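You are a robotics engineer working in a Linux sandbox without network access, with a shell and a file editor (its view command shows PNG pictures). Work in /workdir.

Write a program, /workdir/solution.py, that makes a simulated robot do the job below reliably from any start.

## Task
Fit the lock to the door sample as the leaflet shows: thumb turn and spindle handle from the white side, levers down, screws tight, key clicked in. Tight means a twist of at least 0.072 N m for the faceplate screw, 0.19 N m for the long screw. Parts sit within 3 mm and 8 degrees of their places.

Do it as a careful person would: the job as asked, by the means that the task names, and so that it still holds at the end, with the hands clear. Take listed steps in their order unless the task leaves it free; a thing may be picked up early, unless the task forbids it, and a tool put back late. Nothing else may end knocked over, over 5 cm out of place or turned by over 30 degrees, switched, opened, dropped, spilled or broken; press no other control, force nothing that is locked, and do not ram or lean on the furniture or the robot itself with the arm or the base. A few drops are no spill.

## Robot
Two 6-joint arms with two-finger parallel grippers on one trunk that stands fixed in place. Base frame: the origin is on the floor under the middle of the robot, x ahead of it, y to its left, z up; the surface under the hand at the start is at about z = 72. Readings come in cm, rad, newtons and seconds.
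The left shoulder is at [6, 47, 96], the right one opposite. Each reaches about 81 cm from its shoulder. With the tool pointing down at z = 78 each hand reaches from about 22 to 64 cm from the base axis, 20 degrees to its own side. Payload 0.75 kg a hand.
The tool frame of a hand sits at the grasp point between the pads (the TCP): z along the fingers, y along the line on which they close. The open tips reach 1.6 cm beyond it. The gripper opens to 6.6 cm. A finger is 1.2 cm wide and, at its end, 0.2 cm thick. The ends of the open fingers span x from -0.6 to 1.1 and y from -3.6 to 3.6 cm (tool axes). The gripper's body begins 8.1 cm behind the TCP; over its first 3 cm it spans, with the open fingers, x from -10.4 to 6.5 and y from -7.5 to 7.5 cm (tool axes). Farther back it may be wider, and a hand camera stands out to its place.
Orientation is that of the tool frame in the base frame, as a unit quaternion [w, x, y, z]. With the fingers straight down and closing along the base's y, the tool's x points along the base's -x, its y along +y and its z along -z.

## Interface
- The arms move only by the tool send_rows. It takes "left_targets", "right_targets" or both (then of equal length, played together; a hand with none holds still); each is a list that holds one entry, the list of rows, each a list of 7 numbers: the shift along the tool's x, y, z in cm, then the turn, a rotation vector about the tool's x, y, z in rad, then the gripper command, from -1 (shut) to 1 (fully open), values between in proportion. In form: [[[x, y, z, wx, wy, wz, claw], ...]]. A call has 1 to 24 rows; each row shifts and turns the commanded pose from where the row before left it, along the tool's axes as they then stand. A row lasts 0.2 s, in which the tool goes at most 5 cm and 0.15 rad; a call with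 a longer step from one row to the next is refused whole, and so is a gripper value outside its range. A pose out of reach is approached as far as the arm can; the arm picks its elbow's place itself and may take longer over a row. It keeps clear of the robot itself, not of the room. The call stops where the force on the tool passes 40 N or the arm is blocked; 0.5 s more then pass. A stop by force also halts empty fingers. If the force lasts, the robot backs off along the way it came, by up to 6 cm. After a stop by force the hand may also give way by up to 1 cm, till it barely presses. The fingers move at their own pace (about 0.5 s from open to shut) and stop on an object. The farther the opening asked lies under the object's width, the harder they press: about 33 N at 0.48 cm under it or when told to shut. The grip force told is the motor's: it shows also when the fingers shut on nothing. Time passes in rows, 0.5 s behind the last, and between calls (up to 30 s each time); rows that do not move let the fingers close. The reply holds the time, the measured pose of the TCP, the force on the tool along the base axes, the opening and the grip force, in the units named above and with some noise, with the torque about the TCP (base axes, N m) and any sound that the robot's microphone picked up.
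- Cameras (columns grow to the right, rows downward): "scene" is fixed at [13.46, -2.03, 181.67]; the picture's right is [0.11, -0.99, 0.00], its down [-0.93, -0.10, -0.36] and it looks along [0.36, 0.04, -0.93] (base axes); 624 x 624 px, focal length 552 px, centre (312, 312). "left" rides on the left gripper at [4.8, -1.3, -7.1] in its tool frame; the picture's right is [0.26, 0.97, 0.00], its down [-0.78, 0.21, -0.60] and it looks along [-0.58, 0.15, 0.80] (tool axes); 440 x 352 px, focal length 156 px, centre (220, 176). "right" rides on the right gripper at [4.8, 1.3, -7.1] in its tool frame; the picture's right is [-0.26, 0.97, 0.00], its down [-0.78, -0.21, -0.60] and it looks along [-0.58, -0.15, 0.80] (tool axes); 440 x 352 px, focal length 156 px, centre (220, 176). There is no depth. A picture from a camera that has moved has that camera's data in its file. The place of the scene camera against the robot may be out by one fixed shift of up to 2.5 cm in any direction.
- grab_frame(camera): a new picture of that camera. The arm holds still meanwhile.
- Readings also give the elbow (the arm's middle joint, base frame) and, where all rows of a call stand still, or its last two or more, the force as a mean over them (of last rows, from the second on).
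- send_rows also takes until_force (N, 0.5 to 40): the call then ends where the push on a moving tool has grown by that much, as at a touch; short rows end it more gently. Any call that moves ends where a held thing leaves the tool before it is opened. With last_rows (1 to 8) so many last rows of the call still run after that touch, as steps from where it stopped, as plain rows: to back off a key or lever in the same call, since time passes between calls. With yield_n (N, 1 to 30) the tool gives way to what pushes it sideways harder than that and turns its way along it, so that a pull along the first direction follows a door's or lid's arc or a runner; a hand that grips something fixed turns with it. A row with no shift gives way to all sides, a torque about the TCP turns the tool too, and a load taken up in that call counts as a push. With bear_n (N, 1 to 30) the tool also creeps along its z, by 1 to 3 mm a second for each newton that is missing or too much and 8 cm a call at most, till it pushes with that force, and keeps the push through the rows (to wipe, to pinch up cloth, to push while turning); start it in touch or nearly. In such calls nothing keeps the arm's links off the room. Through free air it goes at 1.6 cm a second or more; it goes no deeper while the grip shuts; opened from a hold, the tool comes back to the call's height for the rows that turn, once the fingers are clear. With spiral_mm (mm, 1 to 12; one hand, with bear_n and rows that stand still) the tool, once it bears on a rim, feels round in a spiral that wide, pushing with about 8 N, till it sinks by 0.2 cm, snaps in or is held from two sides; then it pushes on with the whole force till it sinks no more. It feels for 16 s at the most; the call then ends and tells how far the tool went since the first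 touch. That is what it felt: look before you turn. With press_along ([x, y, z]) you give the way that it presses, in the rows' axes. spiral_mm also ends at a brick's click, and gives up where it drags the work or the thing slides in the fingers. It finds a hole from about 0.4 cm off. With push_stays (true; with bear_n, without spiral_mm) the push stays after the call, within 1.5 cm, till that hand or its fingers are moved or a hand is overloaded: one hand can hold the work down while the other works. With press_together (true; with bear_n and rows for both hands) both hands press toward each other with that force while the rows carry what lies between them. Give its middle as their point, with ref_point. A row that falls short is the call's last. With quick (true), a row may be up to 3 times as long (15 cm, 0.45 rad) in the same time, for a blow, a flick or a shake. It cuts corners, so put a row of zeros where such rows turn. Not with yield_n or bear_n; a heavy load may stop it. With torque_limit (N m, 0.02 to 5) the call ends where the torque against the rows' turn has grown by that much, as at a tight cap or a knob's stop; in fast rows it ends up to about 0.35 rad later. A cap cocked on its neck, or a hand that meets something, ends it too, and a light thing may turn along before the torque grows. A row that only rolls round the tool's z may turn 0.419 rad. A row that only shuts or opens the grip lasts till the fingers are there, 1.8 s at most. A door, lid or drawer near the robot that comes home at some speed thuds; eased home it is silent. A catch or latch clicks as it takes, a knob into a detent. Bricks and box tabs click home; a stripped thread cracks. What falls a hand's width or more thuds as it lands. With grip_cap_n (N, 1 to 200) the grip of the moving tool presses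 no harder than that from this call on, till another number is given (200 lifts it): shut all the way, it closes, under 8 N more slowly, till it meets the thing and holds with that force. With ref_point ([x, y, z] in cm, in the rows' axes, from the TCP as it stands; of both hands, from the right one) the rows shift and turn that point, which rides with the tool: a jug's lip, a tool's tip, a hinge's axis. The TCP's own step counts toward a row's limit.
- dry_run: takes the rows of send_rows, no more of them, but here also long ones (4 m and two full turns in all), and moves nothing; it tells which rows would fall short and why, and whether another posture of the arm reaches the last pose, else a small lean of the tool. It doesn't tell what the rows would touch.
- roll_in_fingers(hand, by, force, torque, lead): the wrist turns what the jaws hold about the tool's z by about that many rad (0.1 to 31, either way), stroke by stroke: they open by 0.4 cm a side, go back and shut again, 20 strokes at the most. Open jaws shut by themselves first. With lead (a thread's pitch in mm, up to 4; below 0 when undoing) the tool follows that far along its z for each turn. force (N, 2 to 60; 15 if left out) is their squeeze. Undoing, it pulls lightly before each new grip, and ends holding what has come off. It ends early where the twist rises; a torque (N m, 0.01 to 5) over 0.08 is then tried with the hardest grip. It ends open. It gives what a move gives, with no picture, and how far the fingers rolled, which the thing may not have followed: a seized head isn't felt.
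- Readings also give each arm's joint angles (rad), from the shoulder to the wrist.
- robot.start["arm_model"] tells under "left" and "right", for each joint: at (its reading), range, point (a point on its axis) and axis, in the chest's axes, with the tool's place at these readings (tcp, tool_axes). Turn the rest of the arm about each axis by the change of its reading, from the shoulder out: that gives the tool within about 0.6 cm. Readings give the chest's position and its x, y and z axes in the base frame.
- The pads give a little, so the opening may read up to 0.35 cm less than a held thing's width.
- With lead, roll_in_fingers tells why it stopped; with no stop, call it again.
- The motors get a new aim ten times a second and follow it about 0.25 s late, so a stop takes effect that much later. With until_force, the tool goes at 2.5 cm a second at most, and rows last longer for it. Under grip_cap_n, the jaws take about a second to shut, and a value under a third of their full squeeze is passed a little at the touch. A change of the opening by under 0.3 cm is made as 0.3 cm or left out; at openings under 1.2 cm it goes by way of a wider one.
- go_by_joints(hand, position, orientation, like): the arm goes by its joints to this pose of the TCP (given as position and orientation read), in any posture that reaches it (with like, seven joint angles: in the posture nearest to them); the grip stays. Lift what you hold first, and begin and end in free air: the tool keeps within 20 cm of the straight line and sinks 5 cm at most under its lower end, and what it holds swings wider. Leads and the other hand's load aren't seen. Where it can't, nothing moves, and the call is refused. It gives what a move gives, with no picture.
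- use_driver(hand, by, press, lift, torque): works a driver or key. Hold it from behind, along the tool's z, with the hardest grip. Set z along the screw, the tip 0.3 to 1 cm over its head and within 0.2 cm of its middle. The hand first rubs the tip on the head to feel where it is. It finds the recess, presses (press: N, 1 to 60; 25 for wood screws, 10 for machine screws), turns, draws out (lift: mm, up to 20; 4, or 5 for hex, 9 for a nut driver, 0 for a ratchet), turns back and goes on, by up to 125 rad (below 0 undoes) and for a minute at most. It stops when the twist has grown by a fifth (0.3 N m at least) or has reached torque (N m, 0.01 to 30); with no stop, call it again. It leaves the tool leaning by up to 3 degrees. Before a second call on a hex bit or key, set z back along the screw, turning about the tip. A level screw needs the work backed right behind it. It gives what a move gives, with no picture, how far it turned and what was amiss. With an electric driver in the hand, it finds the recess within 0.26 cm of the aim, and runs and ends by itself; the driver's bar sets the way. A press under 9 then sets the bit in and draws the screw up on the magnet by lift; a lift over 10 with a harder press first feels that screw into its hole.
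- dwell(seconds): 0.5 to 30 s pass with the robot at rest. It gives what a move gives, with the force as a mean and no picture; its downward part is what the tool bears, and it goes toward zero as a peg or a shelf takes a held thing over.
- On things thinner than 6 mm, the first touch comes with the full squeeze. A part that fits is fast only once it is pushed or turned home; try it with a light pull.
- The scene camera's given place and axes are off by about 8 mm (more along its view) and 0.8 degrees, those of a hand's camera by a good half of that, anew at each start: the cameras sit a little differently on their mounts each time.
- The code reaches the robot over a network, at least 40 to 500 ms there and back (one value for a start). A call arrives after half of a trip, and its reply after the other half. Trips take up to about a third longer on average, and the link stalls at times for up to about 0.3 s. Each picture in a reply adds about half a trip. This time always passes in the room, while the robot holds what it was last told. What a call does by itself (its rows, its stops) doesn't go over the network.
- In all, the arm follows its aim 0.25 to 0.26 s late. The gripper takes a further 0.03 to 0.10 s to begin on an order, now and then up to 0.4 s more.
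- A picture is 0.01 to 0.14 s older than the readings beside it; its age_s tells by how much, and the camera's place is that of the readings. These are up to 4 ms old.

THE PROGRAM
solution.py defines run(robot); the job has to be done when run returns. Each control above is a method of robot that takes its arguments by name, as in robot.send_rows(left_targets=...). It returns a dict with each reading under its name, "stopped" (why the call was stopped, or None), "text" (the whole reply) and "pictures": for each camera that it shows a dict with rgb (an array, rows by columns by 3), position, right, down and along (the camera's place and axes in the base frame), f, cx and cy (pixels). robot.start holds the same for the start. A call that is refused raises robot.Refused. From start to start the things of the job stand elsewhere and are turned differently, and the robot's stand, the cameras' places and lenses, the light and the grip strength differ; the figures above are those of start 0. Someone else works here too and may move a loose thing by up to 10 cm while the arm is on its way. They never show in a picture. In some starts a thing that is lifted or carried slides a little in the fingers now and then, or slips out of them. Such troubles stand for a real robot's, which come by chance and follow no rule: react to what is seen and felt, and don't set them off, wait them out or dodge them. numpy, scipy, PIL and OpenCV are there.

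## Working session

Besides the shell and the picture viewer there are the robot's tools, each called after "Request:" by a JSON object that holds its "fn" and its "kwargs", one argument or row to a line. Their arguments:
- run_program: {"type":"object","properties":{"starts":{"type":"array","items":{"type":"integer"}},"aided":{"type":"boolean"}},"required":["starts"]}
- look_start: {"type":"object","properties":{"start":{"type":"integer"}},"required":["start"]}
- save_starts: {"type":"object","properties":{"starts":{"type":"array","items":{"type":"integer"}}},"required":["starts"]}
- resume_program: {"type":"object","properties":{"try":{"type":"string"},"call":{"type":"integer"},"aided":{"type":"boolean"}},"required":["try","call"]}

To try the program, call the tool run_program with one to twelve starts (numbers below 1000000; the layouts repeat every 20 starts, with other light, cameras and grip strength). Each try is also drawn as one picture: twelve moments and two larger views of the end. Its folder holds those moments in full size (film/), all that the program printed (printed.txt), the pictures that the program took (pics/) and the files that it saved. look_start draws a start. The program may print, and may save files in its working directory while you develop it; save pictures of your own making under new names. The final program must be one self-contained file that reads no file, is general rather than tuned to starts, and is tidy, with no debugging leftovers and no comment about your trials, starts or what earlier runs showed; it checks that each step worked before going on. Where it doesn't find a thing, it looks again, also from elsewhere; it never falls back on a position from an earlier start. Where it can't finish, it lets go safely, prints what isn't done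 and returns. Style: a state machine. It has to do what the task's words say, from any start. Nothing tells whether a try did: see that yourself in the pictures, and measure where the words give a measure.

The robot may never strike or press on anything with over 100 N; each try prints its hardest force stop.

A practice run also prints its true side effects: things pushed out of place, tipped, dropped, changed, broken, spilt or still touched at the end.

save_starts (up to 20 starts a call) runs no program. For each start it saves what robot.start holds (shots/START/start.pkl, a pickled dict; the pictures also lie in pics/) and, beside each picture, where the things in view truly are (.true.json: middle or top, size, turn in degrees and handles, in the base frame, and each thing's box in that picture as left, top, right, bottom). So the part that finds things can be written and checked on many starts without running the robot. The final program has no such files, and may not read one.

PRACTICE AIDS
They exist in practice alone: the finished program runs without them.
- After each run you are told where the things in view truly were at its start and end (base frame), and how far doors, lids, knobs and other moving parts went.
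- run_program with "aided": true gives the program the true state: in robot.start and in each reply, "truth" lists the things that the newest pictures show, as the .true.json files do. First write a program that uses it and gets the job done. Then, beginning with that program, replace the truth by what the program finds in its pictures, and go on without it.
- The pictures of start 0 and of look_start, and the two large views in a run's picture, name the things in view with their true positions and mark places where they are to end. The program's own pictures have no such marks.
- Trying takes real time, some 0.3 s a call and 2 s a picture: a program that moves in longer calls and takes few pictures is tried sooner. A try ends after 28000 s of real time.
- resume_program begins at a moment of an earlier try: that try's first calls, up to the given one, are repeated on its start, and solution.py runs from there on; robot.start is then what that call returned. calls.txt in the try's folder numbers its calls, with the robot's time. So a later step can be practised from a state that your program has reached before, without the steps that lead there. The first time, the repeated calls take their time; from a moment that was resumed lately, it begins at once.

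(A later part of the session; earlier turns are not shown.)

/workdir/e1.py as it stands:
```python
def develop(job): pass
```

```bash
cd /workdir && cat src/70_bench.py src/75_hands.py
```

```text
# ----------------------------------------------------------------------------
# The things on the bench, and how they are found.
# ----------------------------------------------------------------------------

HAND_DOWN = np.array([0.3, 0.3, 1.3, 0, 1.5, 0.3])
LOOKOUTS = np.array([(33, 20, 0.05, 0.4), (36, 39, 0.05, 0.1), (54, 36, 0.2, 0.1),      # x, y, lean, turn inward
                     (52, 21, 0.22, 0.1), (43, 27, 0.15, 0.1)])


def lying(where, shift, angle):
    """Doubt about a thing that stands on the bench, in its own axes."""
    return doubt([shift, shift, 0.03], [0.1, 0.1, angle], where[:3, :3].T)


def spun(where, count=18):
    return [where @ pose(rotation=turn(Z * 2 * np.pi * i / count)) for i in range(count)]


def tipped(height, axis, *angles):
    return [pose(height * Z, turn(axis * angle * DEG)) for angle in angles]


def upright(where):
    """The pose on the bench under a pose, with its heading."""
    return pose(flat(where[:3, 3]) + BENCH * Z, turn(Z * heading(where)))


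class Bench:
    def __init__(self, robot):
        self.robot, self.scene, self.pictures = robot, Scene(), []
        scene = self.scene
        self.left, self.right = Arm(robot, scene, "left"), Arm(robot, scene, "right")

        grasps = [pinches((x, 0, DOOR_TOP - 1.6), Y, 3.94, {0: 0}) for x in (-10, -6, -3, 0, 3)]
        self.door = Part(scene, "door sample", door_shape(), grasps, [])

        grasps = [pinches((-0.385, 0, 1.15), X, 3.53, askew(16, 8, 0.2), 0.9, step=5, final=True)]
        self.lock = Part(scene, "lock", lock_shape(), grasps, tipped(1.1, X, -86.4, 86.4), 4.0, (0, 0, -3))

        grasps = [leading((0, 4.8, 0), -Y, 3.1), pinches((0, 4.8, 0), X, 3.1, askew(36, 12, 0.15, 1)),
                  *(pinches((-0.84, y, 0), X, 3.2, askew(42, 14, 0.1, 0.5), 0.8, step=15) for y in (-1.9, 1.7))]
        self.cylinder = Part(scene, "cylinder", cylinder_shape(), grasps, tipped(1.0, Y, -14, 194), 1.0)

        head, middle = (0, -1.8, 0), (0, -0.15, 0)
        grasps = [leading(head, Y, 2.55), pinches(head, Z, 0.74, askew(24, 24, 0.05, 4), step=15),
                  pinches(head, X, 2.55, {-24: 14, 24: 14, **askew(12, 12, 0.15, 0.5)}),
                  pinches(head, X, 2.55, {-24: 16, 24: 16, **askew(12, 12, 0.15, 3)}, 1.35),
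                  pinches(middle, Y, 5.4, {0: 2}, 0.6, step=5), pinches(middle, Y, 5.4, {-9: 3.5, 9: 3.5}, 0.2),
                  pinches(middle, Y, 5.4, {0: 7}, 1.3),
                  *(pinches((0, y, 0), Z, 0.22, {0: 0.5}, 1.1, step=15) for y in (0.9, 1.6))]
        self.key = Part(scene, "key", key_shape(), grasps, tipped(0.38, Y, 0) + tipped(1.25, Y, 90))

        tilts = {0: 0.5, -10: 0, -16: 0.5, -22: 1}
        grasps = np.concatenate([pinches((0, 0, z), Z, 4.3, tilts, 0.9, True, 9) for z in (13.8, 15.5, 17.5)])
        poses = grasps["pose"]
        grasps["cost"] += 0.2 * poses[:, 2, 3] + 5 * np.abs(poses[:, :2, 1]).min(1)
        grasps["final"] = poses[:, 2, 0] > 0
        self.driver = Part(scene, "driver", driver_shape(), [grasps], spun(*tipped(2.1, Y, 90), 4), 3.0, (0, 0, 15))

        tilts = {0: 2, -15: 1, -30: 0, -38: 0.4, -46: 0.8}
        grasps = np.concatenate([pinches((0, 0, -0.1), Z, 0.8, costs, depth, True, 15, final=True)
                                 for costs, depth in ((tilts, 1.25), ({-20: 4, -30: 4}, 1.45))])
        grasps["cost"] += 1.5 * (grasps["pose"][:, 2, 0] > 0)
        self.screws = []
        for name, length, _ in SCREWS:
            shank = pinches((0, 0, 0.7 - length), Z, 0.35, {35: 2, 45: 2.5}, 1.2, True, 30)
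            shank = shank[shank["pose"][:, 2, 0] > 0]       # with the camera on the head's side
            stances = tipped(0.41, Y, 87) + tipped(length, Y, 0) + tipped(0, Y, 180)
            self.screws.append(Part(scene, name, screw_shape(length), [grasps, shank], stances))

        grasps = [leading((0, NECK - BEND, -BEND), -Y, 1.65, 1.6),
                  *(pinches((0, NECK, z), Z, 1.7, askew(30, 15, 0.04, cost + depth), depth, True, 15)
                    for z, cost in ((-2.6, 0), (-5.5, 0.3), (-8.5, 1)) for depth in (0.4, 0.95))]
        stances = tipped(TUBE, Y, -90, 90)
        self.spindle = Part(scene, "spindle handle", handle_shape(True), grasps, stances, 1.5, (0, 2.8, -3.5))
        self.socket = Part(scene, "socket handle", handle_shape(False), grasps, stances, 1.3, (0, 4, -4))

        self.stand = Thing(scene, "screw stand", stand_shape())
        for screw, (_, _, position) in zip(self.screws, SCREWS):
            screw.reset(self.stand, pose(position), doubt(0.02, [0.5, 0.5, 0]))
        self.leaflet = Thing(scene, "leaflet", leaflet_shape())
        self.block = Thing(scene, "tool block", tool_block_shape())
        holder = Thing(scene, "lock holder", block_shape((-5, -3, 0), (5, 3, 4)))
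        cradle = Thing(scene, "cylinder rest", rest_shape([(-3.5, -3.7), (2.5, 4.3)], [(-2.5, -2.2), (-0.8, 2.2)]))
        key_rest = Thing(scene, "key rest", rest_shape([(-2, -2.7), (2, 2.3)], [(-0.8, -2.6), (0.8, -0.5)]))
        self.rests = {self.lock: (holder, 8.3), self.cylinder: (cradle, 2.5),      # with the part's height on it
                      self.key: (key_rest, 2.4), self.driver: (self.block, 0.6)}
        self.fingers = Thing(scene, "fingers", Shape())
        for arm in scene.arms:
            self.check_camera(arm, robot.start["pictures"][arm.name])

    @property
    def free_arms(self):
        return [arm for arm in self.scene.arms if arm.load is None]

    def check_camera(self, arm, data):
        """The fingers show how the camera sits on the hand."""
        self.fingers.shape = finger_shape(arm.opening)
        self.fingers.reset(arm.tool, np.eye(4), doubt(0.005, 0.02))
        self.scene.sight({arm: Picture(data, arm.camera.pose)}, self.fingers)

    def see(self, arms, *things):
        """Takes a picture with each of the arms; returns those of the things that they show."""
        views = {arm: arm.look() for arm in arms}
        return [thing for thing in things if self.scene.sight(views, thing)]

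    @staticmethod
    def watch(arm, points, direction, distance, coming=()):
        arm.travel(arm.vantage(np.asarray(points), direction, distance, coming))

    @staticmethod
    def park(arm):
        arm.travel(arm.nearest(pose((34, -40 * arm.sense, 108), axes(-Z, -X)), HAND_DOWN))

    def survey(self):
        """The free arms take pictures of the whole bench, each time from slightly other places."""
        self.pictures = []
        for arm in self.free_arms:
            arm.grip(6.6)
            for x, y, lean, inward in LOOKOUTS + RANDOM.uniform(-1, 1, LOOKOUTS.shape) * (2, 2, 0.02, 0.1):
                rotation = turn(Z * inward * arm.sense) @ axes((lean, 0, -1), -X)
                with suppress(Trouble):
                    arm.travel(arm.nearest(pose((x, -y * arm.sense, 103), rotation), HAND_DOWN))
                    picture = arm.look()
                    if self.door.known and self.scene.sight({arm: picture}, self.door):
                        picture.camera = arm.camera.pose
                    self.pictures.append(picture)
            self.park(arm)

    def comb(self, point):
        """The nearer free arm takes close pictures of the bench all round a point."""
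        arm, self.pictures = min(self.free_arms, key=lambda arm: arm.span(point)), []
        patch = lattice((-5, -5), (5, 5), 5).reshape(-1, 3) + flat(point) + BENCH * Z
        arm.grip(6.6)
        for angle in np.arange(0, 360, 72) + RANDOM.uniform(0, 72):
            aside = turn(Z * angle * DEG) @ X
            with suppress(Trouble):
                self.watch(arm, patch + 3 * aside, -0.4 * aside - Z, 15)
                self.pictures.append(arm.look())

    def leave_rest(self, thing):
        if thing in self.rests and self.rests[thing][0].parent is thing:
            self.rests[thing][0].hand_to(None)

    def note(self, thing, where, shift, angle):
        """Takes a thing to stand at a pose, as measured against the door; and with it what it rests on or bears.
        What has fallen may lean on something."""
        anchor = None if thing is self.door else self.door
        self.leave_rest(thing)
        thing.reset(anchor, where if anchor is None else inverse(anchor.pose) @ where, lying(where, shift, angle))
        thing.hand_to(None)
        thing.known, thing.play = True, lying(where, 0.4, 1.5) if anchor is None else lying(where, 1, 5)
        if thing in self.rests and where[2, 2] > 0.99 and abs(where[2, 3] - BENCH - self.rests[thing][1]) < 0.2:
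            rest, height = self.rests[thing]
            rest.reset(thing, pose(-height * Z), lying(np.eye(4), 0.1, 1))
            rest.known = True
        elif thing in (*self.rests, *self.screws) or isinstance(thing, Part) and thing.taken is not None:
            thing.loosen(doubt(0.15, 8) if thing is self.key else doubt(0.1, 4))
        if thing is self.driver:
            thing.loosen(doubt(0, [0.8, 0.8, 0], lever=-4 * Z))
        for screw in self.screws:
            screw.known |= screw.parent is thing

    def guises(self, thing):
        """The ways in which a thing may be met with: shape, stances, and by how many degrees it may be turned."""
        level, swing = pose(rotation=turn(Z * heading(thing.pose))), 30 if thing.known else 60
        if thing is self.stand:
            shape = stand_shape([screw for screw in self.screws if screw.parent is thing])
            return [(shape, [shifted(level, 4.5 * Z)], swing)]
        if thing is self.door:
            return [(door_shape(self.lock.parent is thing, self.right.load is not None), [level], 30)]
        if thing is self.leaflet:
            return [(thing.shape, [level], 30)]
        guises = [(thing.shape, thing.stances, 180)]
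        if thing in self.rests:
            rest, height = self.rests[thing]
            shape = thing.shape.joined(rest.shape, pose(-height * Z)) if thing is self.driver else thing.shape
            guises.append((shape, [pose(height * Z)], 180))
        return guises

    def locate(self, thing, anew=True):
        """Finds a thing anywhere on the bench in new pictures; or first, on its rest, in the last ones.
        A screw shows only from near by, and is looked for around where it was last."""
        guises, thing.known = self.guises(thing), False
        apart = doubt(1.5, 3) if self.scene.floor > BENCH and thing is self.door else doubt(0.25, 0.7)
        for again in (anew, True):
            if thing in self.screws:
                self.comb(thing.pose[:3, 3])
            elif again:
                self.survey()
            where = Search(self.pictures, self.scene.solids(thing.borne)).find(guises if again else guises[-1:], apart)
            if where is not None:
                return self.note(thing, where, 1.5 if thing is self.door else 0.5, 3)
        raise Trouble(f"the {thing.name} is nowhere to be seen")

    def inspect(self, thing, arms):
        """The nearer of the arms has a close look at a thing; tells whether it is there."""
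        things = [thing.parent, thing] if thing.parent in (self.stand, self.door) else [thing]
        points = (self.stand if thing.parent is self.stand else thing).outline()
        arm = min(arms, key=lambda arm: arm.span(points.mean(0)))
        toward = unit(flat(points.mean(0) - arm.shoulder[:3, 3]))
        self.watch(arm, points, toward - (0.5 if points[:, 2].max() > BENCH + 12 else 1.3) * Z,
                   7 + 0.5 * np.ptp(points, axis=0).max())
        if thing in self.screws and thing.parent is None:
            self.tell_ends(thing, {arm: arm.look()})
        return thing in self.see([arm], *things)

    def tell_ends(self, screw, views):
        """A loose screw is easily taken end for end; it is turned round if a close view clearly shows it so."""
        first, support = screw.local, self.scene.fit(views, screw)[0].support
        screw.local = first @ pose(-screw.shape.length * Z, turn(np.pi * X))
        if self.scene.fit(views, screw)[0].support < support + 0.15:
            screw.local = first

    def examine(self, thing, arms):
        """Makes sure where a thing is."""
        if not (thing.known and any(self.inspect(thing, arms) for _ in range(2))):
            if thing.parent is not self.door:
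                self.locate(self.stand if thing.parent is self.stand else thing)
            if not self.inspect(thing, arms):
                thing.hand_to(None)
                raise Trouble(f"the {thing.name} is not where it was")

    def confirm(self, part, arms):
        """Makes sure that a part is on the door, from where the arms are or else by a close look of the first."""
        if part not in self.see(arms, self.door, part):
            self.examine(part, arms[:1])

    def gauge_door(self, low=False):
        """The free arms look at the door from their side, which also shows them their own errors."""
        for arm in self.free_arms:
            points = place(self.door.pose, [(x, y, z) for x in (-12, 0, 12) for y in (-2, 2) for z in (12, DOOR_TOP)])
            direction = (0.1, 0.9 * arm.sense, -0.3) if low else (0.3, 0.6 * arm.sense, -0.7)
            self.watch(arm, points, direction, 20 if low else 24)
            seen = self.see([arm], self.door)
            self.park(arm)
            if not seen:
                return False
        return True

    def find_door(self):
        if not (self.door.known and self.gauge_door()):
            self.locate(self.door)
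            if not self.gauge_door():
                raise Trouble("the door sample is not where it seemed")

    def find_things(self):
        """Tall things come first, as they hide others."""
        for frame in self.scene.frames:
            if isinstance(frame, Thing):
                frame.known = frame is self.door
        self.survey()
        for thing in (self.leaflet, self.driver, self.lock, self.cylinder, self.key,
                      self.spindle, self.socket, self.stand):
            self.locate(thing, anew=False)
        self.scene.floor, self.pictures = BENCH, []
        self.gauge_door(low=True)


# ----------------------------------------------------------------------------
# Taking, handing over and letting go.
# ----------------------------------------------------------------------------

class Handling(Bench):
    course = None       # that of the part that was fetched last

    def clasp(self, arm, part, grasp, standoff):
        """Goes to the standoff, looks, closes in and shuts the fingers on a part."""
        giver, seated = part.bearer, part.parent is self.door
        with part.trying(grasp):
            arm.grip(grasp["opening"])
            arm.travel(standoff)
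            for back in (1.8, 0.0):
                if not self.see([arm] if giver is None else [arm, giver], *[self.door] * seated, part):
                    raise Trouble(f"the {part.name} is not where it was")
                ahead = part.pose @ grasp["pose"] @ pose(-back * Z)
                if np.linalg.norm(difference(ahead @ pose(-1.8 * Z), arm.tool.pose)[:3]) > 2:
                    raise Trouble(f"the {part.name} has moved")
                arm.line(ahead)
            arm.settle(part.pose @ grasp["pose"], doubt(0.12, 1.5), tries=4)
            if not -min(0.5, 0.6 * grasp["width"]) < arm.grip(0) - grasp["width"] < 0.6:
                raise Trouble(f"the fingers missed the {part.name}")

    def brace(self, arm, part, point):
        """Grips a part where it stands, in line with a point, to hold it against the other hand."""
        merits, joints = rate(arm, part, part.grasps, [part.pose])
        merits -= 0.4 * np.linalg.norm(np.cross(place(part.pose, part.grasps["pose"][:, :3, 3]) - point, Y), axis=1)
        for choice in best_of(merits, 60):
            grasp = part.grasps[choice]
            if arm.clearance(joints[choice], [part], grasp["opening"]).min() > 0.5:
                self.clasp(arm, part, grasp, joints[choice, -1])
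                arm.backing = arm.tool.pose
                return
        raise Trouble(f"the {arm.name} hand finds no hold on the {part.name}")

    @staticmethod
    def withdraw(arm):
        """Takes a hand that bears nothing away from what it touches."""
        arm.backing = None
        arm.rest()
        if arm.claw == -1:
            arm.grip(arm.opening + 1.5)
        arm.back_off()

    def take(self, arm, part, grasp, standoff):
        """Takes a part from where it is, be it in the other hand."""
        giver = part.bearer
        self.clasp(arm, part, grasp, standoff)
        self.leave_rest(part)
        part.hand_to(arm.tool)
        arm.load, hand = part, inverse(part.local)
        lever = -place(hand, FINGERTIP)
        part.loosen(doubt([0.06, 0.12, 0.06], 3, hand[:3, :3], lever))
        part.play = doubt([0.3, 0.05, 0.3], [6, 8, 6], hand[:3, :3], lever)
        given, part.taken = part.taken, grasp.copy()
        if giver is not None:
            giver.load = None
            giver.grip(given["opening"])
            giver.back_off()

    def check_hold(self, arm, eyes=(), marks=()):
        """Sees where the marks are, and how the load lies in the hand now."""
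        part = arm.load
        seen = self.see([arm, *eyes], *marks, part) if arm.holds else []
        if part not in seen:
            raise Trouble(f"the {part.name} has slipped")
        if marks and marks[0] not in seen:
            raise Trouble(f"the {marks[0].name} is not where it was")

    def regain(self, arm):
        """Looks for the load in the fingers, however it has swung or rolled there; tells whether it is found."""
        part, eye, options = arm.load, arm.other, []
        with suppress(Trouble):
            self.watch(eye, part.outline(), unit(part.pose[:3, 3] - eye.shoulder[:3, 3]) - 0.4 * Z, 18)
        views, local = {arm: arm.look(), eye: eye.look()}, part.local
        as_wide = part.grasps[np.abs(part.grasps["width"] - arm.opening) < 0.35]
        if not arm.holds and len(as_wide):
            part.taken = as_wide[np.trace(local[:3, :3] @ as_wide["pose"][:, :3, :3], axis1=1, axis2=2).argmax()]
            local = inverse(part.taken["pose"])
        for angle in range(-90, 91, 15):
            part.reset(arm.tool, pose(FINGERTIP, turn(Y * angle * DEG)) @ pose(-FINGERTIP) @ local, 3 * part.play)
            options.append((self.scene.fit(views, part)[0].proof - 0.001 * abs(angle), part.local))
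        part.local = max(options, key=lambda option: option[0])[1]
        part.taken["width"] = arm.opening
        return self.scene.sight(views, part)

    @staticmethod
    def let_go(arm, parent=None):
        part = arm.load
        arm.relax()
        part.hand_to(parent)
        part.play, arm.load = None, None
        arm.grip(part.taken["opening"])
        arm.back_off()

    def lay_down(self, arm):
        """Lays the load on a free spot of the bench, as low as it can be brought."""
        part, count = arm.load, 8000
        tools, balls = np.tile(np.eye(4), (count, 1, 1)), part.shape.balls(part.local)
        tools[:, :3, :3] = Rotation.from_quat(RANDOM.normal(size=(count, 4))).as_matrix()
        tools[:, 2, 3] = BENCH + np.maximum((balls[:, 3] - place(tools, balls[:, :3])[..., 2]).max(1) + 0.1,
                                            (HAND_RADII - hands(tools, part.taken["opening"])[..., 2]).max(1) + 0.25)
        tools[:, :2, 3] = RANDOM.uniform((44, 15), (62, 42), (count, 2)) * [1, -arm.sense]
        joints = arm.solve(np.stack([pose(4 * Z) @ tools, tools, tools @ pose(-STANDOFF * Z)], 1))
        centres = place(tools, balls[:, :3])
        room = gaps(centres, balls[:, 3], self.scene.solids([part]))
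        merits = np.where((leeway(joints).min(-1) > 0.1) & (room > 0.7),
                          0.4 * np.minimum(room, 3) + 0.1 * np.minimum(room, 8) - centres[..., 2].mean(1), -np.inf)
        for choice in best_of(merits.ravel(), 600):
            tool, way = tools[choice % count], joints[divmod(choice, count)]
            if arm.clearance(way, opening=part.taken["opening"], laden=False).min() > 0.2:
                arm.travel(way[0], pace=3)
                arm.line(tool, free=False)
                self.let_go(arm)
                part.known = False
                return
        raise Trouble(f"there is no room to lay the {part.name} down")

    @staticmethod
    def first_grasp(part, arm, end_merits, lift):
        """How to take a part up: if it can be with a grasp that suits its end, else with one that leads there,
        else with any, to lay it down in a better way."""
        places = [shifted(part.pose, lift * Z), part.pose]
        for least in (0, -0.4):
            rated = {hand: rate(hand, part, part.grasps, places, least) for hand in (arm, arm.other)}
            for choice in best_of(rated[arm][0] + end_merits, 1):
                return arm, part, part.grasps[choice], rated[arm][1][choice, -1]
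            for hand in (arm.other, arm) if lift else ():
                row = relay(part, hand, part.grasps, rated[hand][0], arm, end_merits)
                if row is not None:
                    return hand, part, row[0], rated[hand][1][part.grasps == row[0]][0, -1]
        for hand in (arm, arm.other) if lift and part.parent is None and not part.borne else ():
            for choice in best_of(rated[hand][0], 1):
                return hand, part, part.grasps[choice], rated[hand][1][choice, -1]
        raise Trouble(f"the hands find no way to take the {part.name}")

    def pick(self, part, arm, end_merits, lift):
        self.take(*self.first_grasp(part, arm, end_merits, lift))
        hand, part.mishaps = part.bearer, 0
        hand.line(shifted(hand.tool.pose, lift * Z), free=False)
        self.check_hold(hand)

    def hand_over(self, part, arm, end_merits):
        giver = part.bearer
        row = relay(part, giver, part.held, np.zeros(1), arm, end_merits)
        _, showing, standoff = meeting(part, giver, *row[:2]) if row else (0, None, None)
        self.park(giver.other)
        if showing is None:
            self.lay_down(giver)
            raise Trouble(f"the hands find no way to turn the {part.name} round")
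        giver.travel(showing, pace=3)
        if not giver.holds:
            raise Trouble(f"the {part.name} has slipped")
        self.take(giver.other, part, row[1], standoff)
        self.check_hold(giver.other, [giver])

    def fetch(self, arm, course, lift, tilt=180):
        """Gets the part into the arm's hand and, unless it is in its hole already, brings it before that."""
        part, self.course = course.part, course
        if part.bearer is None:
            self.examine(part, [arm] if course.engaged else self.free_arms)
        end_merits = course.rate(arm, part.grasps)[0]
        if part.bearer is None:
            self.pick(part, arm, end_merits, 0 if course.engaged else lift)
        for _ in range(5):
            merit, seat, posture = course.rate(arm, part.held, least=-0.2)
            course.seat = course.seats[seat[0]]
            if course.engaged:
                misses = [np.linalg.norm(difference(course.place(0, seat), part.pose)) for seat in course.seats]
                course.seat = course.seats[np.argmin(misses)]
                return
            if part.bearer is arm and np.isfinite(merit[0]):
                self.park(arm.other)
                arm.travel(posture[0], pace=3, tilt=tilt)
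                return
            self.hand_over(part, arm, end_merits)
        raise Trouble(f"the {part.name} does not come to lie right in the hand")
```

```bash
cd /workdir && cat src/60_grasps.py src/45_search.py; cat hooks.py e0.py e1.py | head -150
```

```text
# ----------------------------------------------------------------------------
# Grasps: which to take, and how to change one by way of the other hand.
# ----------------------------------------------------------------------------

STANDOFF = 3.5
GRASP = np.dtype([("pose", float, (4, 4)), ("width", float), ("opening", float), ("cost", float), ("final", bool)])


def pinches(point, normal, width, costs, depth=1.0, is_round=False, step=10, final=False):
    """Grasps all round a point, which lies so deep between the fingers. They close along the normal, or
    across it if it is a round bar's axis; `costs` tells for each angle by which they may come askew.
    A final grasp is one with which the part can be put in."""
    skews, angles, sides = (v.ravel() for v in np.meshgrid(list(costs), np.arange(0, 360, step), (1, -1)))
    frame = axes(normal, X if abs(normal[0]) < 0.9 else Y)
    z = (frame @ spin(2, angles * DEG) @ spin(1, -skews * DEG))[..., 0]
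    y = sides[:, None] * unit(np.cross(normal, z) if is_round else normal - z * (z @ normal)[:, None])
    grasps = np.zeros(len(z), GRASP)
    grasps["pose"] = np.eye(4)
    grasps["pose"][:, :3, :3] = np.stack([np.cross(y, z), y, z], 2)
    grasps["pose"][:, :3, 3] = point - grasps["pose"][:, :3, :3] @ [FINGERTIP[0], 0, depth]
    grasps["width"], grasps["opening"], grasps["final"] = width, min(1.1 * width + 1.1, 6.6), final
    grasps["cost"] = [costs[skew] for skew in skews]
    return grasps


def askew(most, step, price, base=0.0):
    return {angle: base + price * abs(angle) for angle in range(-most, most + 1, step)}


def leading(point, way, width, depth=1.0):
    """Final grasps that lead a part along a level way: square to it, from above and behind, the camera on top."""
    grasps = pinches(point, X, width, askew(8, 4, 0.15), depth, step=5, final=True)
    up, along = grasps["pose"][:, 2, 0], grasps["pose"][:, :3, 2]
    pitch = np.arctan2(-along[:, 2], along @ way) / DEG
    grasps["cost"] += 0.05 * np.abs(pitch - 35)
    return grasps[(up > 0) & (pitch > 18) & (pitch < 62)]


class Part(Thing):
    """A thing that the hands can take with these grasps. It is so heavy about its centre, and may lie
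    on the bench in these stances."""

    def __init__(self, scene, name, shape, grasps, stances, weight=0.0, centre=(0, 0, 0)):
        super().__init__(scene, name, shape)
        self.stances, self.weight, self.centre = stances, weight, centre
        self.taken, self.mishaps = None, 0      # the last grasp, and the troubles since it was picked up
        grasps = np.concatenate(grasps)
        path = np.stack([grasps["pose"] @ pose(-back * Z) for back in (0, 1, 2, STANDOFF)])
        room = gaps(hands(path, grasps["opening"]), HAND_RADII, shape.solids).min(0)
        grasps["cost"] += 2 * np.maximum(0.5 - room, 0)
        self.grasps = grasps[room > 0.1]

    @property
    def bearer(self):
        return next((arm for arm in self.scene.arms if arm.load is self), None)

    @property
    def held(self):
        """The grasp as it is now, in an array of one."""
        grasps = np.array([self.taken])
        grasps["pose"] = inverse(self.local)
        grasps["final"] = self.grasps["final"][self.like(grasps[0], 22)].any()
        return grasps

    @contextmanager
    def trying(self, grasp):
        """A grasp with which something fails stays dearer, so that the next attempt differs."""
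        alike = self.like(grasp, 15)
        self.grasps["cost"][alike] += 1
        yield
        self.grasps["cost"][alike] -= 1

    def like(self, grasp, angle):
        """Which of the part's grasps lie near to this one."""
        change = inverse(grasp["pose"]) @ self.grasps["pose"]
        return ((np.linalg.norm(change[:, :3, 3], axis=1) < 1.2)
                & (np.trace(change, axis1=1, axis2=2) > 2 + 2 * np.cos(angle * DEG)))


def rate(arm, part, grasps, places, least=0.0, without=()):
    """For each grasp: how well the arm can follow the part through these places and draw back from
    the last, and the postures for that."""
    poses = grasps["pose"]
    joints = arm.solve(np.stack([*(where @ poses for where in places), places[-1] @ poses @ pose(-STANDOFF * Z)], 1))
    valid = (leeway(joints).min(-1) > 0.02) & (np.nan_to_num(np.abs(np.diff(joints, axis=-2))).max((-1, -2)) < 1.2)
    gap = np.full(valid.shape, -1.0)
    if valid.any():
        openings = grasps["opening"][np.nonzero(valid)[1], None]
        gap[valid] = arm.clearance(joints[valid], [part, *without], openings, laden=False, alone=True).min(-1)
    merit = np.where(gap > least, ease(joints).min(-1) + 2 * np.minimum(gap, 0.5) + 0.5 * np.minimum(gap, 2), -np.inf)
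    return merit.max(0) - grasps["cost"], joints[merit.argmax(0), np.arange(len(grasps))]


def best_of(merits, count):
    order = np.argsort(-merits)[:count]
    return order[np.isfinite(merits[order])]


def concord(these, those):
    """For each pair of grasps, how well two hands can be at a part by them at once, both shut and open."""
    angle = np.arccos(np.clip(these["pose"][:, :3, 2] @ those["pose"][:, :3, 2].T, -1, 1)) / DEG
    room = np.where(angle > 85, 2.5, 0)
    for jaws in ("width", "opening"):
        others = hands(those["pose"], those[jaws])
        for row, hand in zip(room, hands(these["pose"], these[jaws])):
            apart = row > 0.5
            distances = (cdist(others[apart].reshape(-1, 3), hand) - HAND_RADII).min(1)
            row[apart] = np.minimum((distances.reshape(-1, len(HAND_RADII)) - HAND_RADII).min(1), row[apart])
    return np.where(room > 0.5, room + 2 * np.minimum(room, 1) - 0.02 * np.abs(angle - 120), -np.inf)


def meeting(part, giver, held, grasp):
    """Postures in which one hand shows the part and the other stands before it, if it can be with
    both cameras looking down and a heavy part upright; and their merit."""
    count, taker = 5000, giver.other
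    places = np.tile(np.eye(4), (count, 1, 1))
    places[:, :3, :3] = Rotation.from_quat(RANDOM.normal(size=(count, 4))).as_matrix()
    middles = RANDOM.uniform((37, -12, 94), (48, 12, 110), (count, 3))
    places[:, :3, 3] = middles - places[:, :3, :3] @ (held["pose"][:3, 3] + grasp["pose"][:3, 3]) / 2
    merit, choices = -0.04 * (middles[:, 2] - 94) + 8 * (part.weight > 2) * (places[:, 2, 2] - 1), []
    for arm, tools in ((giver, places[:, None] @ held["pose"]),
                       (taker, places[:, None] @ grasp["pose"] @ [np.eye(4), pose(-STANDOFF * Z)])):
        joints = arm.solve(tools)
        merits = np.where(leeway(joints).min(-1) > 0.08, ease(joints).min(-1), -np.inf)
        choices.append(joints[merits.argmax(0), np.arange(count)])
        merit += merits.max(0) + 3 * np.minimum(-(tools[:, 0] @ arm.camera.local)[:, 2, 2], 0.75)
    for i in best_of(merit, 40):
        showing, taking = choices[0][i, 0], choices[1][i]
        (first, radii), (second, _) = (giver.balls(showing, held["opening"], False),
                                       taker.balls(taking[0], grasp["opening"], False))
        balls = part.shape.balls(places[i])
        if min(giver.clearance(showing, [part], laden=False, alone=True),
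               taker.clearance(taking, [part], laden=False, alone=True).min(),
               gaps(balls[:, :3], balls[:, 3], part.scene.solids([part]))) > 2.5 \
                and (cdist(first, second) - radii - radii[:, None]).min() > 0.6:
            return merit[i], showing, taking[1]
    return -np.inf, None, None


def relay(part, bearer, starts, start_merits, arm, end_merits):
    """The best row of grasps, hand after hand, from one of the starts to a good one of the arm."""
    first, last = best_of(start_merits, 80), best_of(end_merits, 20)
    if not len(first) or not len(last):
        return None
    starts, ends = starts[first], part.grasps[last]
    if bearer is not arm:
        merit = start_merits[first, None] + concord(starts, ends) + end_merits[last]
        rows = [(merit.flat[k], [starts[k // len(ends)], ends[k % len(ends)]]) for k in best_of(merit.ravel(), 10)]
    else:
        before = start_merits[first, None] + concord(starts, part.grasps)
        after = end_merits[last, None] + concord(ends, part.grasps)
        merit = before.max(0) + after.max(0) - part.grasps["cost"]
        rows = [(merit[k], [starts[before[:, k].argmax()], part.grasps[k], ends[after[:, k].argmax()]])
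                for k in best_of(merit, 40)[::2]]
    arms = [bearer, bearer.other]
    merits = np.array([merit + sum(meeting(part, *step)[0] for step in zip(arms, row, row[1:])) for merit, row in rows])
    return next((rows[k][1] for k in best_of(merits, 1)), None)


class Course:
    """The straight way by which a part goes home. Seats and way are in the frame of the parent;
    the part's tip comes to the hole when it is `entry` short of its seat."""

    def __init__(self, part, parent, seats, way, tip, entry, hover=2.5, snaps=False):
        self.part, self.parent, self.seats, self.seat, self.snaps = part, parent, seats, seats[0], snaps
        self.along, self.tip, self.entry, self.hover = way, np.array(tip, float), entry, entry + hover
        self.trim = np.zeros(6)

    @property
    def way(self):
        return self.parent.pose[:3, :3] @ self.along

    @property
    def frame(self):
        return axes(self.way, X)

    def place(self, short, seat=None):
        return self.parent.pose @ pose(-short * self.along) @ (self.seat if seat is None else seat)

    def tool(self, short, aside=(0, 0)):
        return shifted(self.place(short) @ inverse(self.part.local), self.frame[:, :2] @ aside)

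    def miss(self):
        """Where the tip is against its seat: across the way in two directions, and along it."""
        return (place(self.part.pose, self.tip) - place(self.place(0), self.tip)) @ self.frame

    @property
    def short(self):
        return -self.miss()[2]

    @property
    def astray(self):
        return np.linalg.norm(self.miss()[:2])

    @property
    def engaged(self):
        """Whether the tip is in the hole."""
        return self.part.known and self.astray < 0.7 and -1.5 < self.short < self.entry - 0.3

    def is_home(self, near):
        """Whether the part has snapped in, if it is one that does, or else lies so near to its seat."""
        return self.part.scene.snapped and self.short < 0.8 if self.snaps else self.short < near

    def rate(self, arm, grasps, least=0.0):
        """For each grasp the merit of the best seat, that seat's number, and the posture before it."""
        final, counts = grasps["final"], (len(self.seats), len(grasps))
        merits, joints = np.full(counts, -np.inf), np.zeros((*counts, 5, 6))
        for i, seat in enumerate(self.seats):
            places = [self.place(short, seat) for short in (self.hover, self.entry, self.entry / 2, 0)]
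            merits[i, final], joints[i, final] = rate(arm, self.part, grasps[final], places, least)
        best = merits.argmax(0)
        return merits.max(0), best, joints[best, np.arange(len(grasps)), 0]


# ----------------------------------------------------------------------------
# Search: where on the bench a shape stands, by its colours and then by its edges.
# ----------------------------------------------------------------------------

WOOD_TONE = np.array([0.17, 0.23])      # the usual logarithms of red to green and of green to blue


def lattice(low, high, step):
    xs, ys = (np.arange(a, b + step / 2, step) for a, b in zip(low, high))
    return np.stack([*np.meshgrid(xs, ys, indexing="ij"), np.zeros((len(xs), len(ys)))], 2)


def ramp(value, none, full):
    return np.clip((value - none) / (full - none), 0, 1)


def tones(picture):
    """How much redder and yellower than the bench's wood each pixel is. Where a channel is
    overexposed, it is taken to be as bright as it would be on wood or on grey."""
    rgb = cv2.GaussianBlur(picture.rgb, (0, 0), 0.7)
    ratios, blown = -np.diff(np.log(rgb + 10)), ramp(rgb, 243, 253)
    pixels, _ = picture.project(lattice((34, 20), (66, 46), 1) * [1, np.sign(picture.eye[1]), 1] + BENCH * Z)
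    u, v = pixels[picture.shows(pixels)].astype(int).T
    wood = ratios[v, u] + blown[v, u, :2] * np.maximum(WOOD_TONE - ratios[v, u], 0)
    redness, yellowness = np.moveaxis(ratios - np.median(np.vstack([WOOD_TONE, wood]), 0), 2, 0)
    yellowness += blown[..., 1] * (1 - 0.35 * blown[..., 2]) * np.maximum(-yellowness, 0)
    redness += blown[..., 0] * np.maximum(0.7 * np.minimum(yellowness, 0) - redness, 0)
    return redness, yellowness


def colours(picture):
    """How much each pixel looks like each of the COLOURS."""
    redness, yellowness = tones(picture)
    red, green = ramp(redness - 0.4 * yellowness, 0.27, 0.47), ramp(redness, -0.29, -0.52)
    yellow = ramp(yellowness - 1.2 * redness, 0.13, 0.3) * (1 - green)
    grey = ramp(np.maximum(redness / 0.15, yellowness / 0.21), -0.2, -0.5) * (1 - green)
    return np.dstack([np.maximum(1 - grey - yellow - red - green, 0), grey, yellow, red, green]).astype(np.float32)


class Search:
    """Pictures of the whole bench, less what the known solids take up or hide."""
    GRAIN, MARGIN = 0.5, 60
    RANGE = 15      # a shape can be told from so many times its size away
    PLACES = lattice((22, -62), (96, 62), GRAIN)

    def __init__(self, pictures, solids):
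        self.pictures, self.solids, self.charts = pictures, solids, {}
        self.colours = [colours(picture) for picture in pictures]

    def chart(self, height):
        """The colours of all places at a height over the bench, by the pictures that show them."""
        if height not in self.charts:
            points, total, weights = self.PLACES + (BENCH + height) * Z, 0.02, 0.1
            for picture, shares in zip(self.pictures, self.colours):
                pixels, _ = picture.project(points)
                shown = picture.shows(pixels)
                shown[shown] = ~hidden(picture.eye, points[shown], self.solids, inset=-0.5)
                seen = np.zeros((*shown.shape, len(COLOURS)), np.float32)
                seen[shown] = shares[tuple(np.round(pixels[shown][:, ::-1]).astype(int).T)]
                seen[..., 1:] = 0.4 * seen[..., 1:] + 0.6 * cv2.dilate(seen[..., 1:], None)
                weight = (shown * 900 / ((points - picture.eye) ** 2).sum(2))[..., None]
                total, weights = total + weight * seen, weights + weight
            chart = cv2.GaussianBlur((total / weights).astype(np.float32), (0, 0), 0.7)
            layers = np.moveaxis(chart, 2, 0)
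            self.charts[height] = [np.pad(layer, self.MARGIN, constant_values=0.2) for layer in layers]
        return self.charts[height]

    def match(self, spots, angle):
        """For each place, how well the spots of every colour fit there when turned by an angle."""
        rows, columns = self.PLACES.shape[:2]
        corners = np.round(spots[:, :2] @ turn(angle * Z)[:2, :2].T / self.GRAIN).astype(int) + self.MARGIN
        layers = np.array([self.chart(round(2 * height) / 2)[int(colour)][i:i + rows, j:j + columns]
                           for (i, j), (height, colour) in zip(corners, spots[:, 2:])])
        return np.prod([layers[spots[:, 3] == colour].mean(0) + 0.05 for colour in set(spots[:, 3])], 0)

    def leads(self, shape, stance, swing):
        """Merits and poses at which the shape's colours show, with wood around them. A stance is a pose
        over the origin, from which the shape may be turned by the swing either way."""
        spots = np.column_stack([place(stance, shape.spots[:, :3]), shape.spots[:, 3]])
        around = lattice((-25, -25), (25, 25), self.GRAIN).reshape(-1, 3) + spots[:, 2].min() * Z
        around = around[np.abs(gaps(around[:, None], 0, shape.solids_at(stance)) - 1.5) < 0.25]
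        around = np.pad(RANDOM.permutation(around)[:40], ((0, 0), (0, 1)))
        middle, angles = spots.mean(0) * [1, 1, 0, 0], np.arange(-swing, swing + 1, 6) * DEG
        merits = np.array([self.match(spots - middle, angle) * self.match(around - middle, angle) for angle in angles])
        nearest = np.min([np.linalg.norm(self.PLACES + BENCH * Z - view.eye, axis=2) for view in self.pictures], 0)
        merits *= (self.PLACES[..., 0] > BENCH_EDGE) & (nearest < self.RANGE * np.ptp(shape.spots[:, :3], axis=0).max())
        for _ in range(6):
            k, i, j = np.unravel_index(merits.argmax(), merits.shape)
            spot = pose(self.PLACES[i, j] + BENCH * Z, turn(angles[k] * Z))
            yield merits[k, i, j], spot @ shifted(stance, -middle[:3])
            merits[np.cos(angles - angles[k]) > 0.9, max(i - 6, 0):i + 7, max(j - 6, 0):j + 7] = 0

    def confirm(self, shape, where, covariance, apart):
        """The shape's fit to the two pictures that show most of it; they may disagree by `apart`."""
        pictures = sorted(self.pictures, key=lambda view: -Sighting(view, shape, where, self.solids).weights.sum())
        covariance = np.tile(covariance, (2, 2)) + np.kron(np.eye(2), apart)
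        return Fitting(pictures[:2], [self.solids] * 2, shape, where, covariance).best()

    def find(self, guises, apart):
        """The pose at which both colours and edges of one of the guises fit best, if they do."""
        leads = [(merit, where, shape) for shape, stances, swing in guises if len(self.pictures) > 1
                 for stance in stances for merit, where in self.leads(shape, stance, swing)]
        leads.sort(key=lambda lead: -lead[0])
        best, found = 0, None
        for merit, where, shape in leads[:6 * len(guises)]:
            if merit < max(0.5 * leads[0][0], 0.1, best / 0.8):
                break
            size = 0.3 + 0.03 * np.ptp(shape.spots[:, :3], axis=0).max()
            fit = self.confirm(shape, where, doubt([size, size, 0.05], [1, 1, 6]), apart)
            if fit.support + 0.2 * merit > max(0.6, shape.LEAST + 0.1) and merit * fit.support ** 2 > best:
                step = fit.steps(where).reshape(2, 6).mean(0)
                best, found = merit * fit.support ** 2, nudged(where, step * [1, 1, 0, 0, 0, 1])
        for picture in self.pictures:
            picture.maps.clear()
        return found


# ---------------- development hooks ----------------
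import pickle, io, os, time, traceback, base64
np.set_printoptions(precision=2, suppress=True, linewidth=170)
DEV = dict(fits=[], calls=0, clock=0, truth={}, shots=[], log=[], pics=[], verbose=False)


_print = print
def print(*a):
    with open('full.txt', 'a') as f: _print(*a, file=f)
    if str(a[0]).startswith(('Could not', 'Not done', 'The lock is')): _print('c%d' % DEV['calls'], ' '.join(map(str, a))[:130])
def brief(*a): print(*a); _print(*a)


class Counted:
    def __init__(s, robot): s._r = robot; s.start = robot.start; s.Refused = robot.Refused
    def __getattr__(s, n):
        f = getattr(s._r, n)
        def g(**k):
            r = f(**k); DEV['calls'] += 1; DEV['clock'] = r.get('clock', DEV.get('clock'))
            for t in r.get('truth') or []: DEV['truth'][t['name']] = t
            if r.get('truth'): DEV['last'] = r['truth']
            if n != 'grab_frame':
                extra = [l for l in r['text'].split('\n') if not l.startswith(('left_', 'right_', 'clock', 'chest', 'truth', 'stops so far', 'left joints allow', 'right joints allow'))]
                if extra: print('  [%d] %s' % (DEV['calls'], ' | '.join(extra)[:400]))
            return r
        return g


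class Pk(pickle.Pickler):
    def persistent_id(s, o):
        if isinstance(o, Counted): return 'robot'
        if isinstance(o, type) and globals().get(o.__name__) is o and o.__module__ == __name__: return o.__name__
    def reducer_override(s, o):
        if type(o).__module__ == __name__ and not isinstance(o, type) and hasattr(o, '__dict__') and not callable(o):
            return object.__new__, (type(o),), o.__dict__
        return NotImplemented


def unpickle(data, robot=None):
    u = pickle.Unpickler(io.BytesIO(data)); u.persistent_load = lambda n: robot if n == 'robot' else globals()[n]
    return u.load()


def checkpoint(job, name):
    keep, job.pictures = job.pictures, []
    with open('ck_%s.pkl' % name, 'wb') as f: Pk(f).dump(dict(job=job, calls=DEV['calls'], truth=DEV['truth'], random=RANDOM.bit_generator.state))
    job.pictures = keep
    print('== %s  call %d  t=%s  cpu %.0f' % (name, DEV['calls'], DEV.get('clock'), time.process_time()))


def fmt(step): return '[%s | %s]' % (' '.join('%.2f' % v for v in step[:3]), ' '.join('%.1f' % v for v in np.degrees(step[3:])))


def draw(picture, shape, where, solids, label):
    S = Sighting(picture, shape, where, solids); H, W = picture.free.shape; px = S.pixels
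    box = (0, 0, W, H) if len(px) < 3 else (max(0, int(px[:, 0].min()) - 20), max(0, int(px[:, 1].min()) - 20), min(W, int(px[:, 0].max()) + 20), min(H, int(px[:, 1].max()) + 20))
    s = min(440 / (box[2] - box[0]), 330 / (box[3] - box[1]))
    im = cv2.resize(picture.rgb.astype(np.uint8)[box[1]:box[3], box[0]:box[2]], None, fx=s, fy=s, interpolation=cv2.INTER_CUBIC)
    if len(px) >= 3:
        o, c = S.measure(2)
        for (u, v), oo, cc in zip(px, o, c):
            cv2.circle(im, (int(((u - box[0] + .5) * s - .5) * 8), int(((v - box[1] + .5) * s - .5) * 8)), 6, (0, 255, 0) if abs(oo) < .8 and cc > .4 else (255, 0, 255), -1, cv2.LINE_AA, 3)
    cv2.putText(im, label, (3, 14), 0, .45, (0, 0, 0), 3); cv2.putText(im, label, (3, 14), 0, .45, (255, 255, 0), 1)
    return im


_fit, _sight = Scene.fit, Scene.sight
def _kept_fit(self, views, thing, *a):
    r = _fit(self, views, thing, *a); DEV['fits'].append(r); return r
def _logged_sight(self, views, thing):
    DEV['fits'] = []; guess = thing.pose; solids = [self.solids(without=[thing]) + arm.other.solids() for arm in views]; tools = [arm.tool.pose for arm in views]
    seen = _sight(self, views, thing); F = DEV['fits']
    wide = len(F) > 1 and F[1][0].support > F[0][0].support + .07; fit, _, spread = F[int(wide)]
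    step = fit.steps(guess); n = len(DEV['shots']); chi = np.sqrt(step @ np.linalg.solve(spread, step))
    if DEV.get('fitlog', False) or wide or not seen or chi > 5:
        print('  fit%d c%d %s %s %.2f/%.0f %s chi %.1f%s%s' % (n, DEV['calls'], ''.join(arm.name[0] for arm in views), thing.name, fit.support, fit.extent, fmt(step[:6]), chi, ' SHIFT(%.2f)' % F[0][0].support if wide else '', '' if seen else ' UNSEEN'))
    os.makedirs('fits', exist_ok=True)
    for i, (arm, picture) in enumerate(views.items()):
        cv2.imwrite('fits/%03d.jpg' % (n + i), draw(picture, thing.shape, fit.poses[i], solids[i], '%d %s %s %.2f' % (n + i, arm.name[0], thing.name, fit.support))[:, :, ::-1], [1, 90]); DEV['shots'].append(n + i)
        DEV['pics'].append(dict(n=n + i, group=n, f=picture.f, rgb=cv2.imencode('.png', picture.rgb.astype(np.uint8))[1] if DEV.get('keep', True) else None, free=np.packbits(picture.free), camera=picture.camera.copy(), name=thing.name, guess=guess, spread=spread, pose=fit.poses[i], support=fit.support, solids=solids[i], arm=arm.name, tool=tools[i]))
    return seen
Scene.fit, Scene.sight = _kept_fit, _logged_sight


def snap(arm, name):
    cv2.imwrite('%s.png' % name, arm.look().rgb.astype(np.uint8)[:, :, ::-1])


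def true_pose(name):
    T = DEV['truth']; t = T[name]; c = np.array(t['centre'], float); R = turn(Z * (t['yaw'] + 90) * DEG)
    if name == 'lock cylinder':
        R = turn(Z * (T['cylinder rest']['yaw'] + 90) * DEG); return pose(c + R @ [.5, -1.45, 0], R)
    if name == 'door key': return pose(c + R @ [0, .15, 0], R)
    if name == 'spindle handle': return pose(c, turn(Z * t['yaw'] * DEG) @ turn(-Y * np.pi / 2)) @ pose((0, 1, 4.95))
    if name == 'socket handle': return pose(c, turn(Z * (t['yaw'] + 180) * DEG) @ turn(Y * np.pi / 2)) @ pose((0, -2.8, 4.95))
    c[2] = {'mortise lock': 80.3, 'electric cross screwdriver': 72.6, 'screw stand': 76.5}.get(name, 72)
    return pose(c, R)


_run, _steps, _Job = run, steps, Job
def steps(job):
    def wrap(state, f):
        def g():
            if state.name == DEV.get('stop'): raise SystemExit
            if getattr(job, 'at', None) != state.name: job.at = state.name; checkpoint(job, state.name)
            f()
        return g
    S = list(_steps(job).items()); first = [s.name for s, _ in S].index(DEV.get('first', 'FIND_DOOR'))
    return {s: wrap(s, f) for s, f in S[first:]}


def run(robot):
    global Job
    robot = Counted(robot)
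    for t in robot.start.get('truth') or []: DEV['truth'][t['name']] = t
    try:
        if RESUME:
            saved = unpickle(base64.b64decode(RESUME[min(RESUME, key=lambda t: abs(t - robot.start['clock']))]), robot); job = saved['job']; DEV['calls'] = saved['calls']; DEV['truth'] = saved['truth']; reshape(job); DEV['first'] = job.at
            RANDOM.bit_generator.state = saved['random']
        else:
            job = Job(robot)
        def once(robot):
            global Job
            Job = _Job; return job
        DEV['job'] = job; develop(job); Job = once; _run(robot); checkpoint(job, 'END')
    except SystemExit: pass
    except Exception:
        Job = _Job
        if 'job' in locals(): checkpoint(job, 'fail')
        print(traceback.format_exc()); brief('CRASH', ' > '.join(f.name for f in traceback.extract_tb(__import__('sys').exc_info()[2]) if len(f.name) > 3)[-200:], traceback.format_exc().split('\n')[-2])
    finally:
        pickle.dump(DEV['pics'], open('fits.pkl', 'wb')); pickle.dump(DEV['log'], open('log.pkl', 'wb'))
        print('cpu %.0f rss %d' % (time.process_time(), __import__('resource').getrusage(0).ru_maxrss // 1000))


_follow = Arm.follow
def _logged_follow(self, targets, *a, **k):
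    before = self.joints; r = _follow(self, targets, *a, **k)
    if DEV['verbose']:
        f = lambda v: ' '.join('%5.1f' % x for x in v * 1e3)
        print('   c%d want %s | got %s | lag %s' % (DEV['calls'], f(self.target - before), f(self.joints - before), f(self.aim - self.joints)))
    return r
Arm.follow = _logged_follow

_haul = Arm.haul
def _h(self, goal, *a, **k):
    if self.load is None or self.load.name != 'door sample': return _haul(self, goal, *a, **k)
    L = []; DEV['each'] = lambda arm: L.append('%s~%.0f/F%.0f' % (np.round(difference(goal, arm.tool.pose)[:3], 1).tolist(), np.linalg.norm(arm.command[:3, 3] - arm.measured[:3, 3]), np.linalg.norm(arm.force)))
```

```bash
cd /workdir && cat tr.sh; sh tr.sh 136_start304 | cut -c1-260 | tail -50; ls runs | tail -30
```

```text
sed -n '/^ squeeze /,$p' runs/$1/full.txt | sed -E 's/\[-?0\.0[0-2] -?0\.0[0-2] -?0\.0[0-2] \| -?0\.[01] -?0\.[01] -?0\.[01]\]/./g; s/0\.([0-9])/.\1/g; s/ +/ /g; s/\[ /[/g' | cut -c1-190
 squeeze socket handle -90/32u 90/39u [46.93 3.83 84.32] [46.71 -11.46 84.96]
 ~c711 l n2 miss [-.02 .05 -.18] | l . F[-5 7 4] lag1.7 w1.6 | r . F[-7 -5 2] lag1.1 w1.6
 ~c712 r n3 miss [-.01 .08 -.13] | l . F[-5 7 3] lag1.7 w1.6 | r [.01 .05 -.02 | -.2 -.0 -.1] F[-6 -6 0] lag1.6 w1.6
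 ~c713 l n3 miss [-.01 .11 -.15] | l [.03 -.04 -.00 | -.0 -.2 .1] F[-6 12 5] lag2.7 w1.6 | r [-.01 -.02 -.02 | -.1 .2 -.1] F[-8 -8 1] lag1.6 w1.6
 ~c714 r n3 miss [0. .11 -.14] | l . F[-5 12 5] lag2.7 w1.6 | r . F[-5 -10 2] lag2.6 w1.6
 ~c715 l n3 miss [.01 .11 -.14] | l [.03 -.08 -.03 | .0 -.1 .1] F[-3 13 4] lag3.8 w1.6 | r . F[-6 -11 3] lag2.6 w1.6
 ~c716 r n3 miss [.03 .13 -.12] | l . F[-2 14 3] lag3.8 w1.6 | r . F[-6 -15 2] lag3.6 w1.6
 ~c717 l n3 miss [.04 .15 -.13] | l [.01 -.04 .01 | -.1 -.1 .0] F[-3 17 4] lag4.9 w1.6 | r . F[-7 -16 2] lag3.6 w1.6
 ~c718 r n3 miss [.07 .17 -.12] | l . F[-4 18 4] lag4.9 w1.6 | r [.04 .01 -.02 | -.0 -.2 -.0] F[-8 -19 3] lag4.7 w1.6
 ~c719 l n3 miss [.07 .17 -.12] | l . F[-5 23 6] lag6.1 w1.6 | r . F[-7 -20 5] lag4.7 w1.6
 ~c720 r n3 miss [.1 .17 -.12] | l . F[-6 24 4] lag6.1 w1.6 | r . F[-9 -22 4] lag5.7 w1.6
 ~c721 l n1 miss [.15 .21 -.1 ] | l [-.11 -.27 -.02 | -.2 .4 .3] F[-5 22 2] lag7.1 w1.6 | r [.03 .02 -.03 | -.0 .1 -.2] F[-7 -21 2] lag5.7 w1.6
 ~c722 r n1 miss [.22 .19 -.02] | l . F[-5 24 3] lag7.0 w1.5 | r [.07 .09 -.01 | .3 -.2 -.2] F[-5 -22 3] lag6.8 w1.6
 ~c723 r n5 12 miss [.13 .19 .04] | l [-.03 -.01 -.02 | -.4 -.1 .1] F[2 19 2] lag7.0 w1.5 | r [-.08 .06 -.01 | .1 .1 .1] F[-4 -21 2] lag6.7 w1.5
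 ~c724 r n5 14 miss [.14 .18 .04] | l . F[1 19 1] lag7.0 w1.5 | r . F[-4 -21 2] lag6.7 w1.5
 ~c725 r n5 16 miss [.14 .17 .05] | l [.02 -.01 -.01 | .2 .1 -.1] F[-5 22 2] lag7.0 w1.5 | r . F[-4 -22 2] lag6.7 w1.5
 ~c726 r n5 18 miss [.15 .17 .09] | l [.08 -.05 -.01 | .1 -.2 -.2] F[-9 27 3] lag7.1 w1.5 | r [-.01 .04 .00 | .1 .2 -.2] F[-5 -23 3] lag6.6 w1.5
 [727] heard: snap
 ~c727 r n5 20 miss [.14 .21 .18] | l [.02 -.03 .01 | .1 .1 -.1] F[-11 29 4] lag7.1 w1.5 | r [-.02 .09 -.05 | .0 -.0 -.1] F[-5 -23 3] lag6.6 w1.5
together 20 True 12.486931252861025
 ~c728 l ease_off.relax n3 miss [.14 .21 .21] | l [-.02 .03 -.02 | .1 -.0 -.1] F[-10 18 4] lag3.3 w1.5 | r [-.00 .03 .00 | -.0 -.0 .0] F[-5 -22 2] lag6.5 w1.5
 ~c729 r ease_off.rest n0 miss [.09 .24 .15] | l [-.01 -.03 .01 | .0 .0 .0] F[-9 16 1] lag3.2 w1.5 | r [-.05 -.06 -.02 | -.1 .2 -.1] F[-1 0 -2] lag1.6 w1.5
 fit37 c730 r spindle handle .00/0 . chi .0 UNSEEN
 fit38 c730 r socket handle .70/63 [-.04 -.36 .13 | -.7 -2.2 -.5] chi 1.5 SHIFT(.38)
 seat [.06 .13 -.15] []
 ~c731 r relax n1 miss [.06 -.02 -.06] | l . F[-8 16 3] lag3.2 w1.5 | r . F[0 1 -2] lag1.5 w1.5
 ~c732 r grip n2 miss [.06 -.02 -.06] | l . F[-7 16 3] lag3.2 w1.5 | r . F[-1 0 -1] lag1.5 w2.9
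 ~c733 r back_off n5 miss [.06 -.02 -.06] | l . F[-8 15 2] lag3.2 w1.5 | r [-.13 -2.70 2.14 | -.0 -.1 -.1] F[6 2 -5] lag1.8 w2.9
 ~c734 l withdraw.rest n0 miss [.06 -.02 -.06] | l [-.02 .04 -.01 | .1 .1 -.0] F[-5 4 -1] lag1.6 w1.5 | r . F[7 3 -5] lag1.8 w2.9
 ~c735 l withdraw.grip n2 miss [.06 -.02 -.06] | l [.02 -.03 .06 | -.1 -.0 -.1] F[-4 3 0] lag1.5 w3.0 | r . F[7 4 -4] lag1.8 w2.9
 ~c736 l withdraw.back_off n6 miss [.06 -.02 -.06] | l [.08 2.97 1.64 | .2 .0 -.1] F[7 -5 -5] lag2.2 w3.0 | r . F[7 4 -5] lag1.8 w2.9
 final [.01 .01 -.15]
cpu 11 rss 221
125_start153
126_start149
127_start153
128_start153
129_start300
129_start301
129_start302
129_start305
129_start308
129_start314
129_start319
130_start303
130_start304
130_start306
130_start307
130_start309
130_start310
130_start311
131_start304
131_start306
131_start311
131_start312
131_start313
131_start315
131_start317
132_start304
133_start313
134_start304
135_start304
136_start304
```

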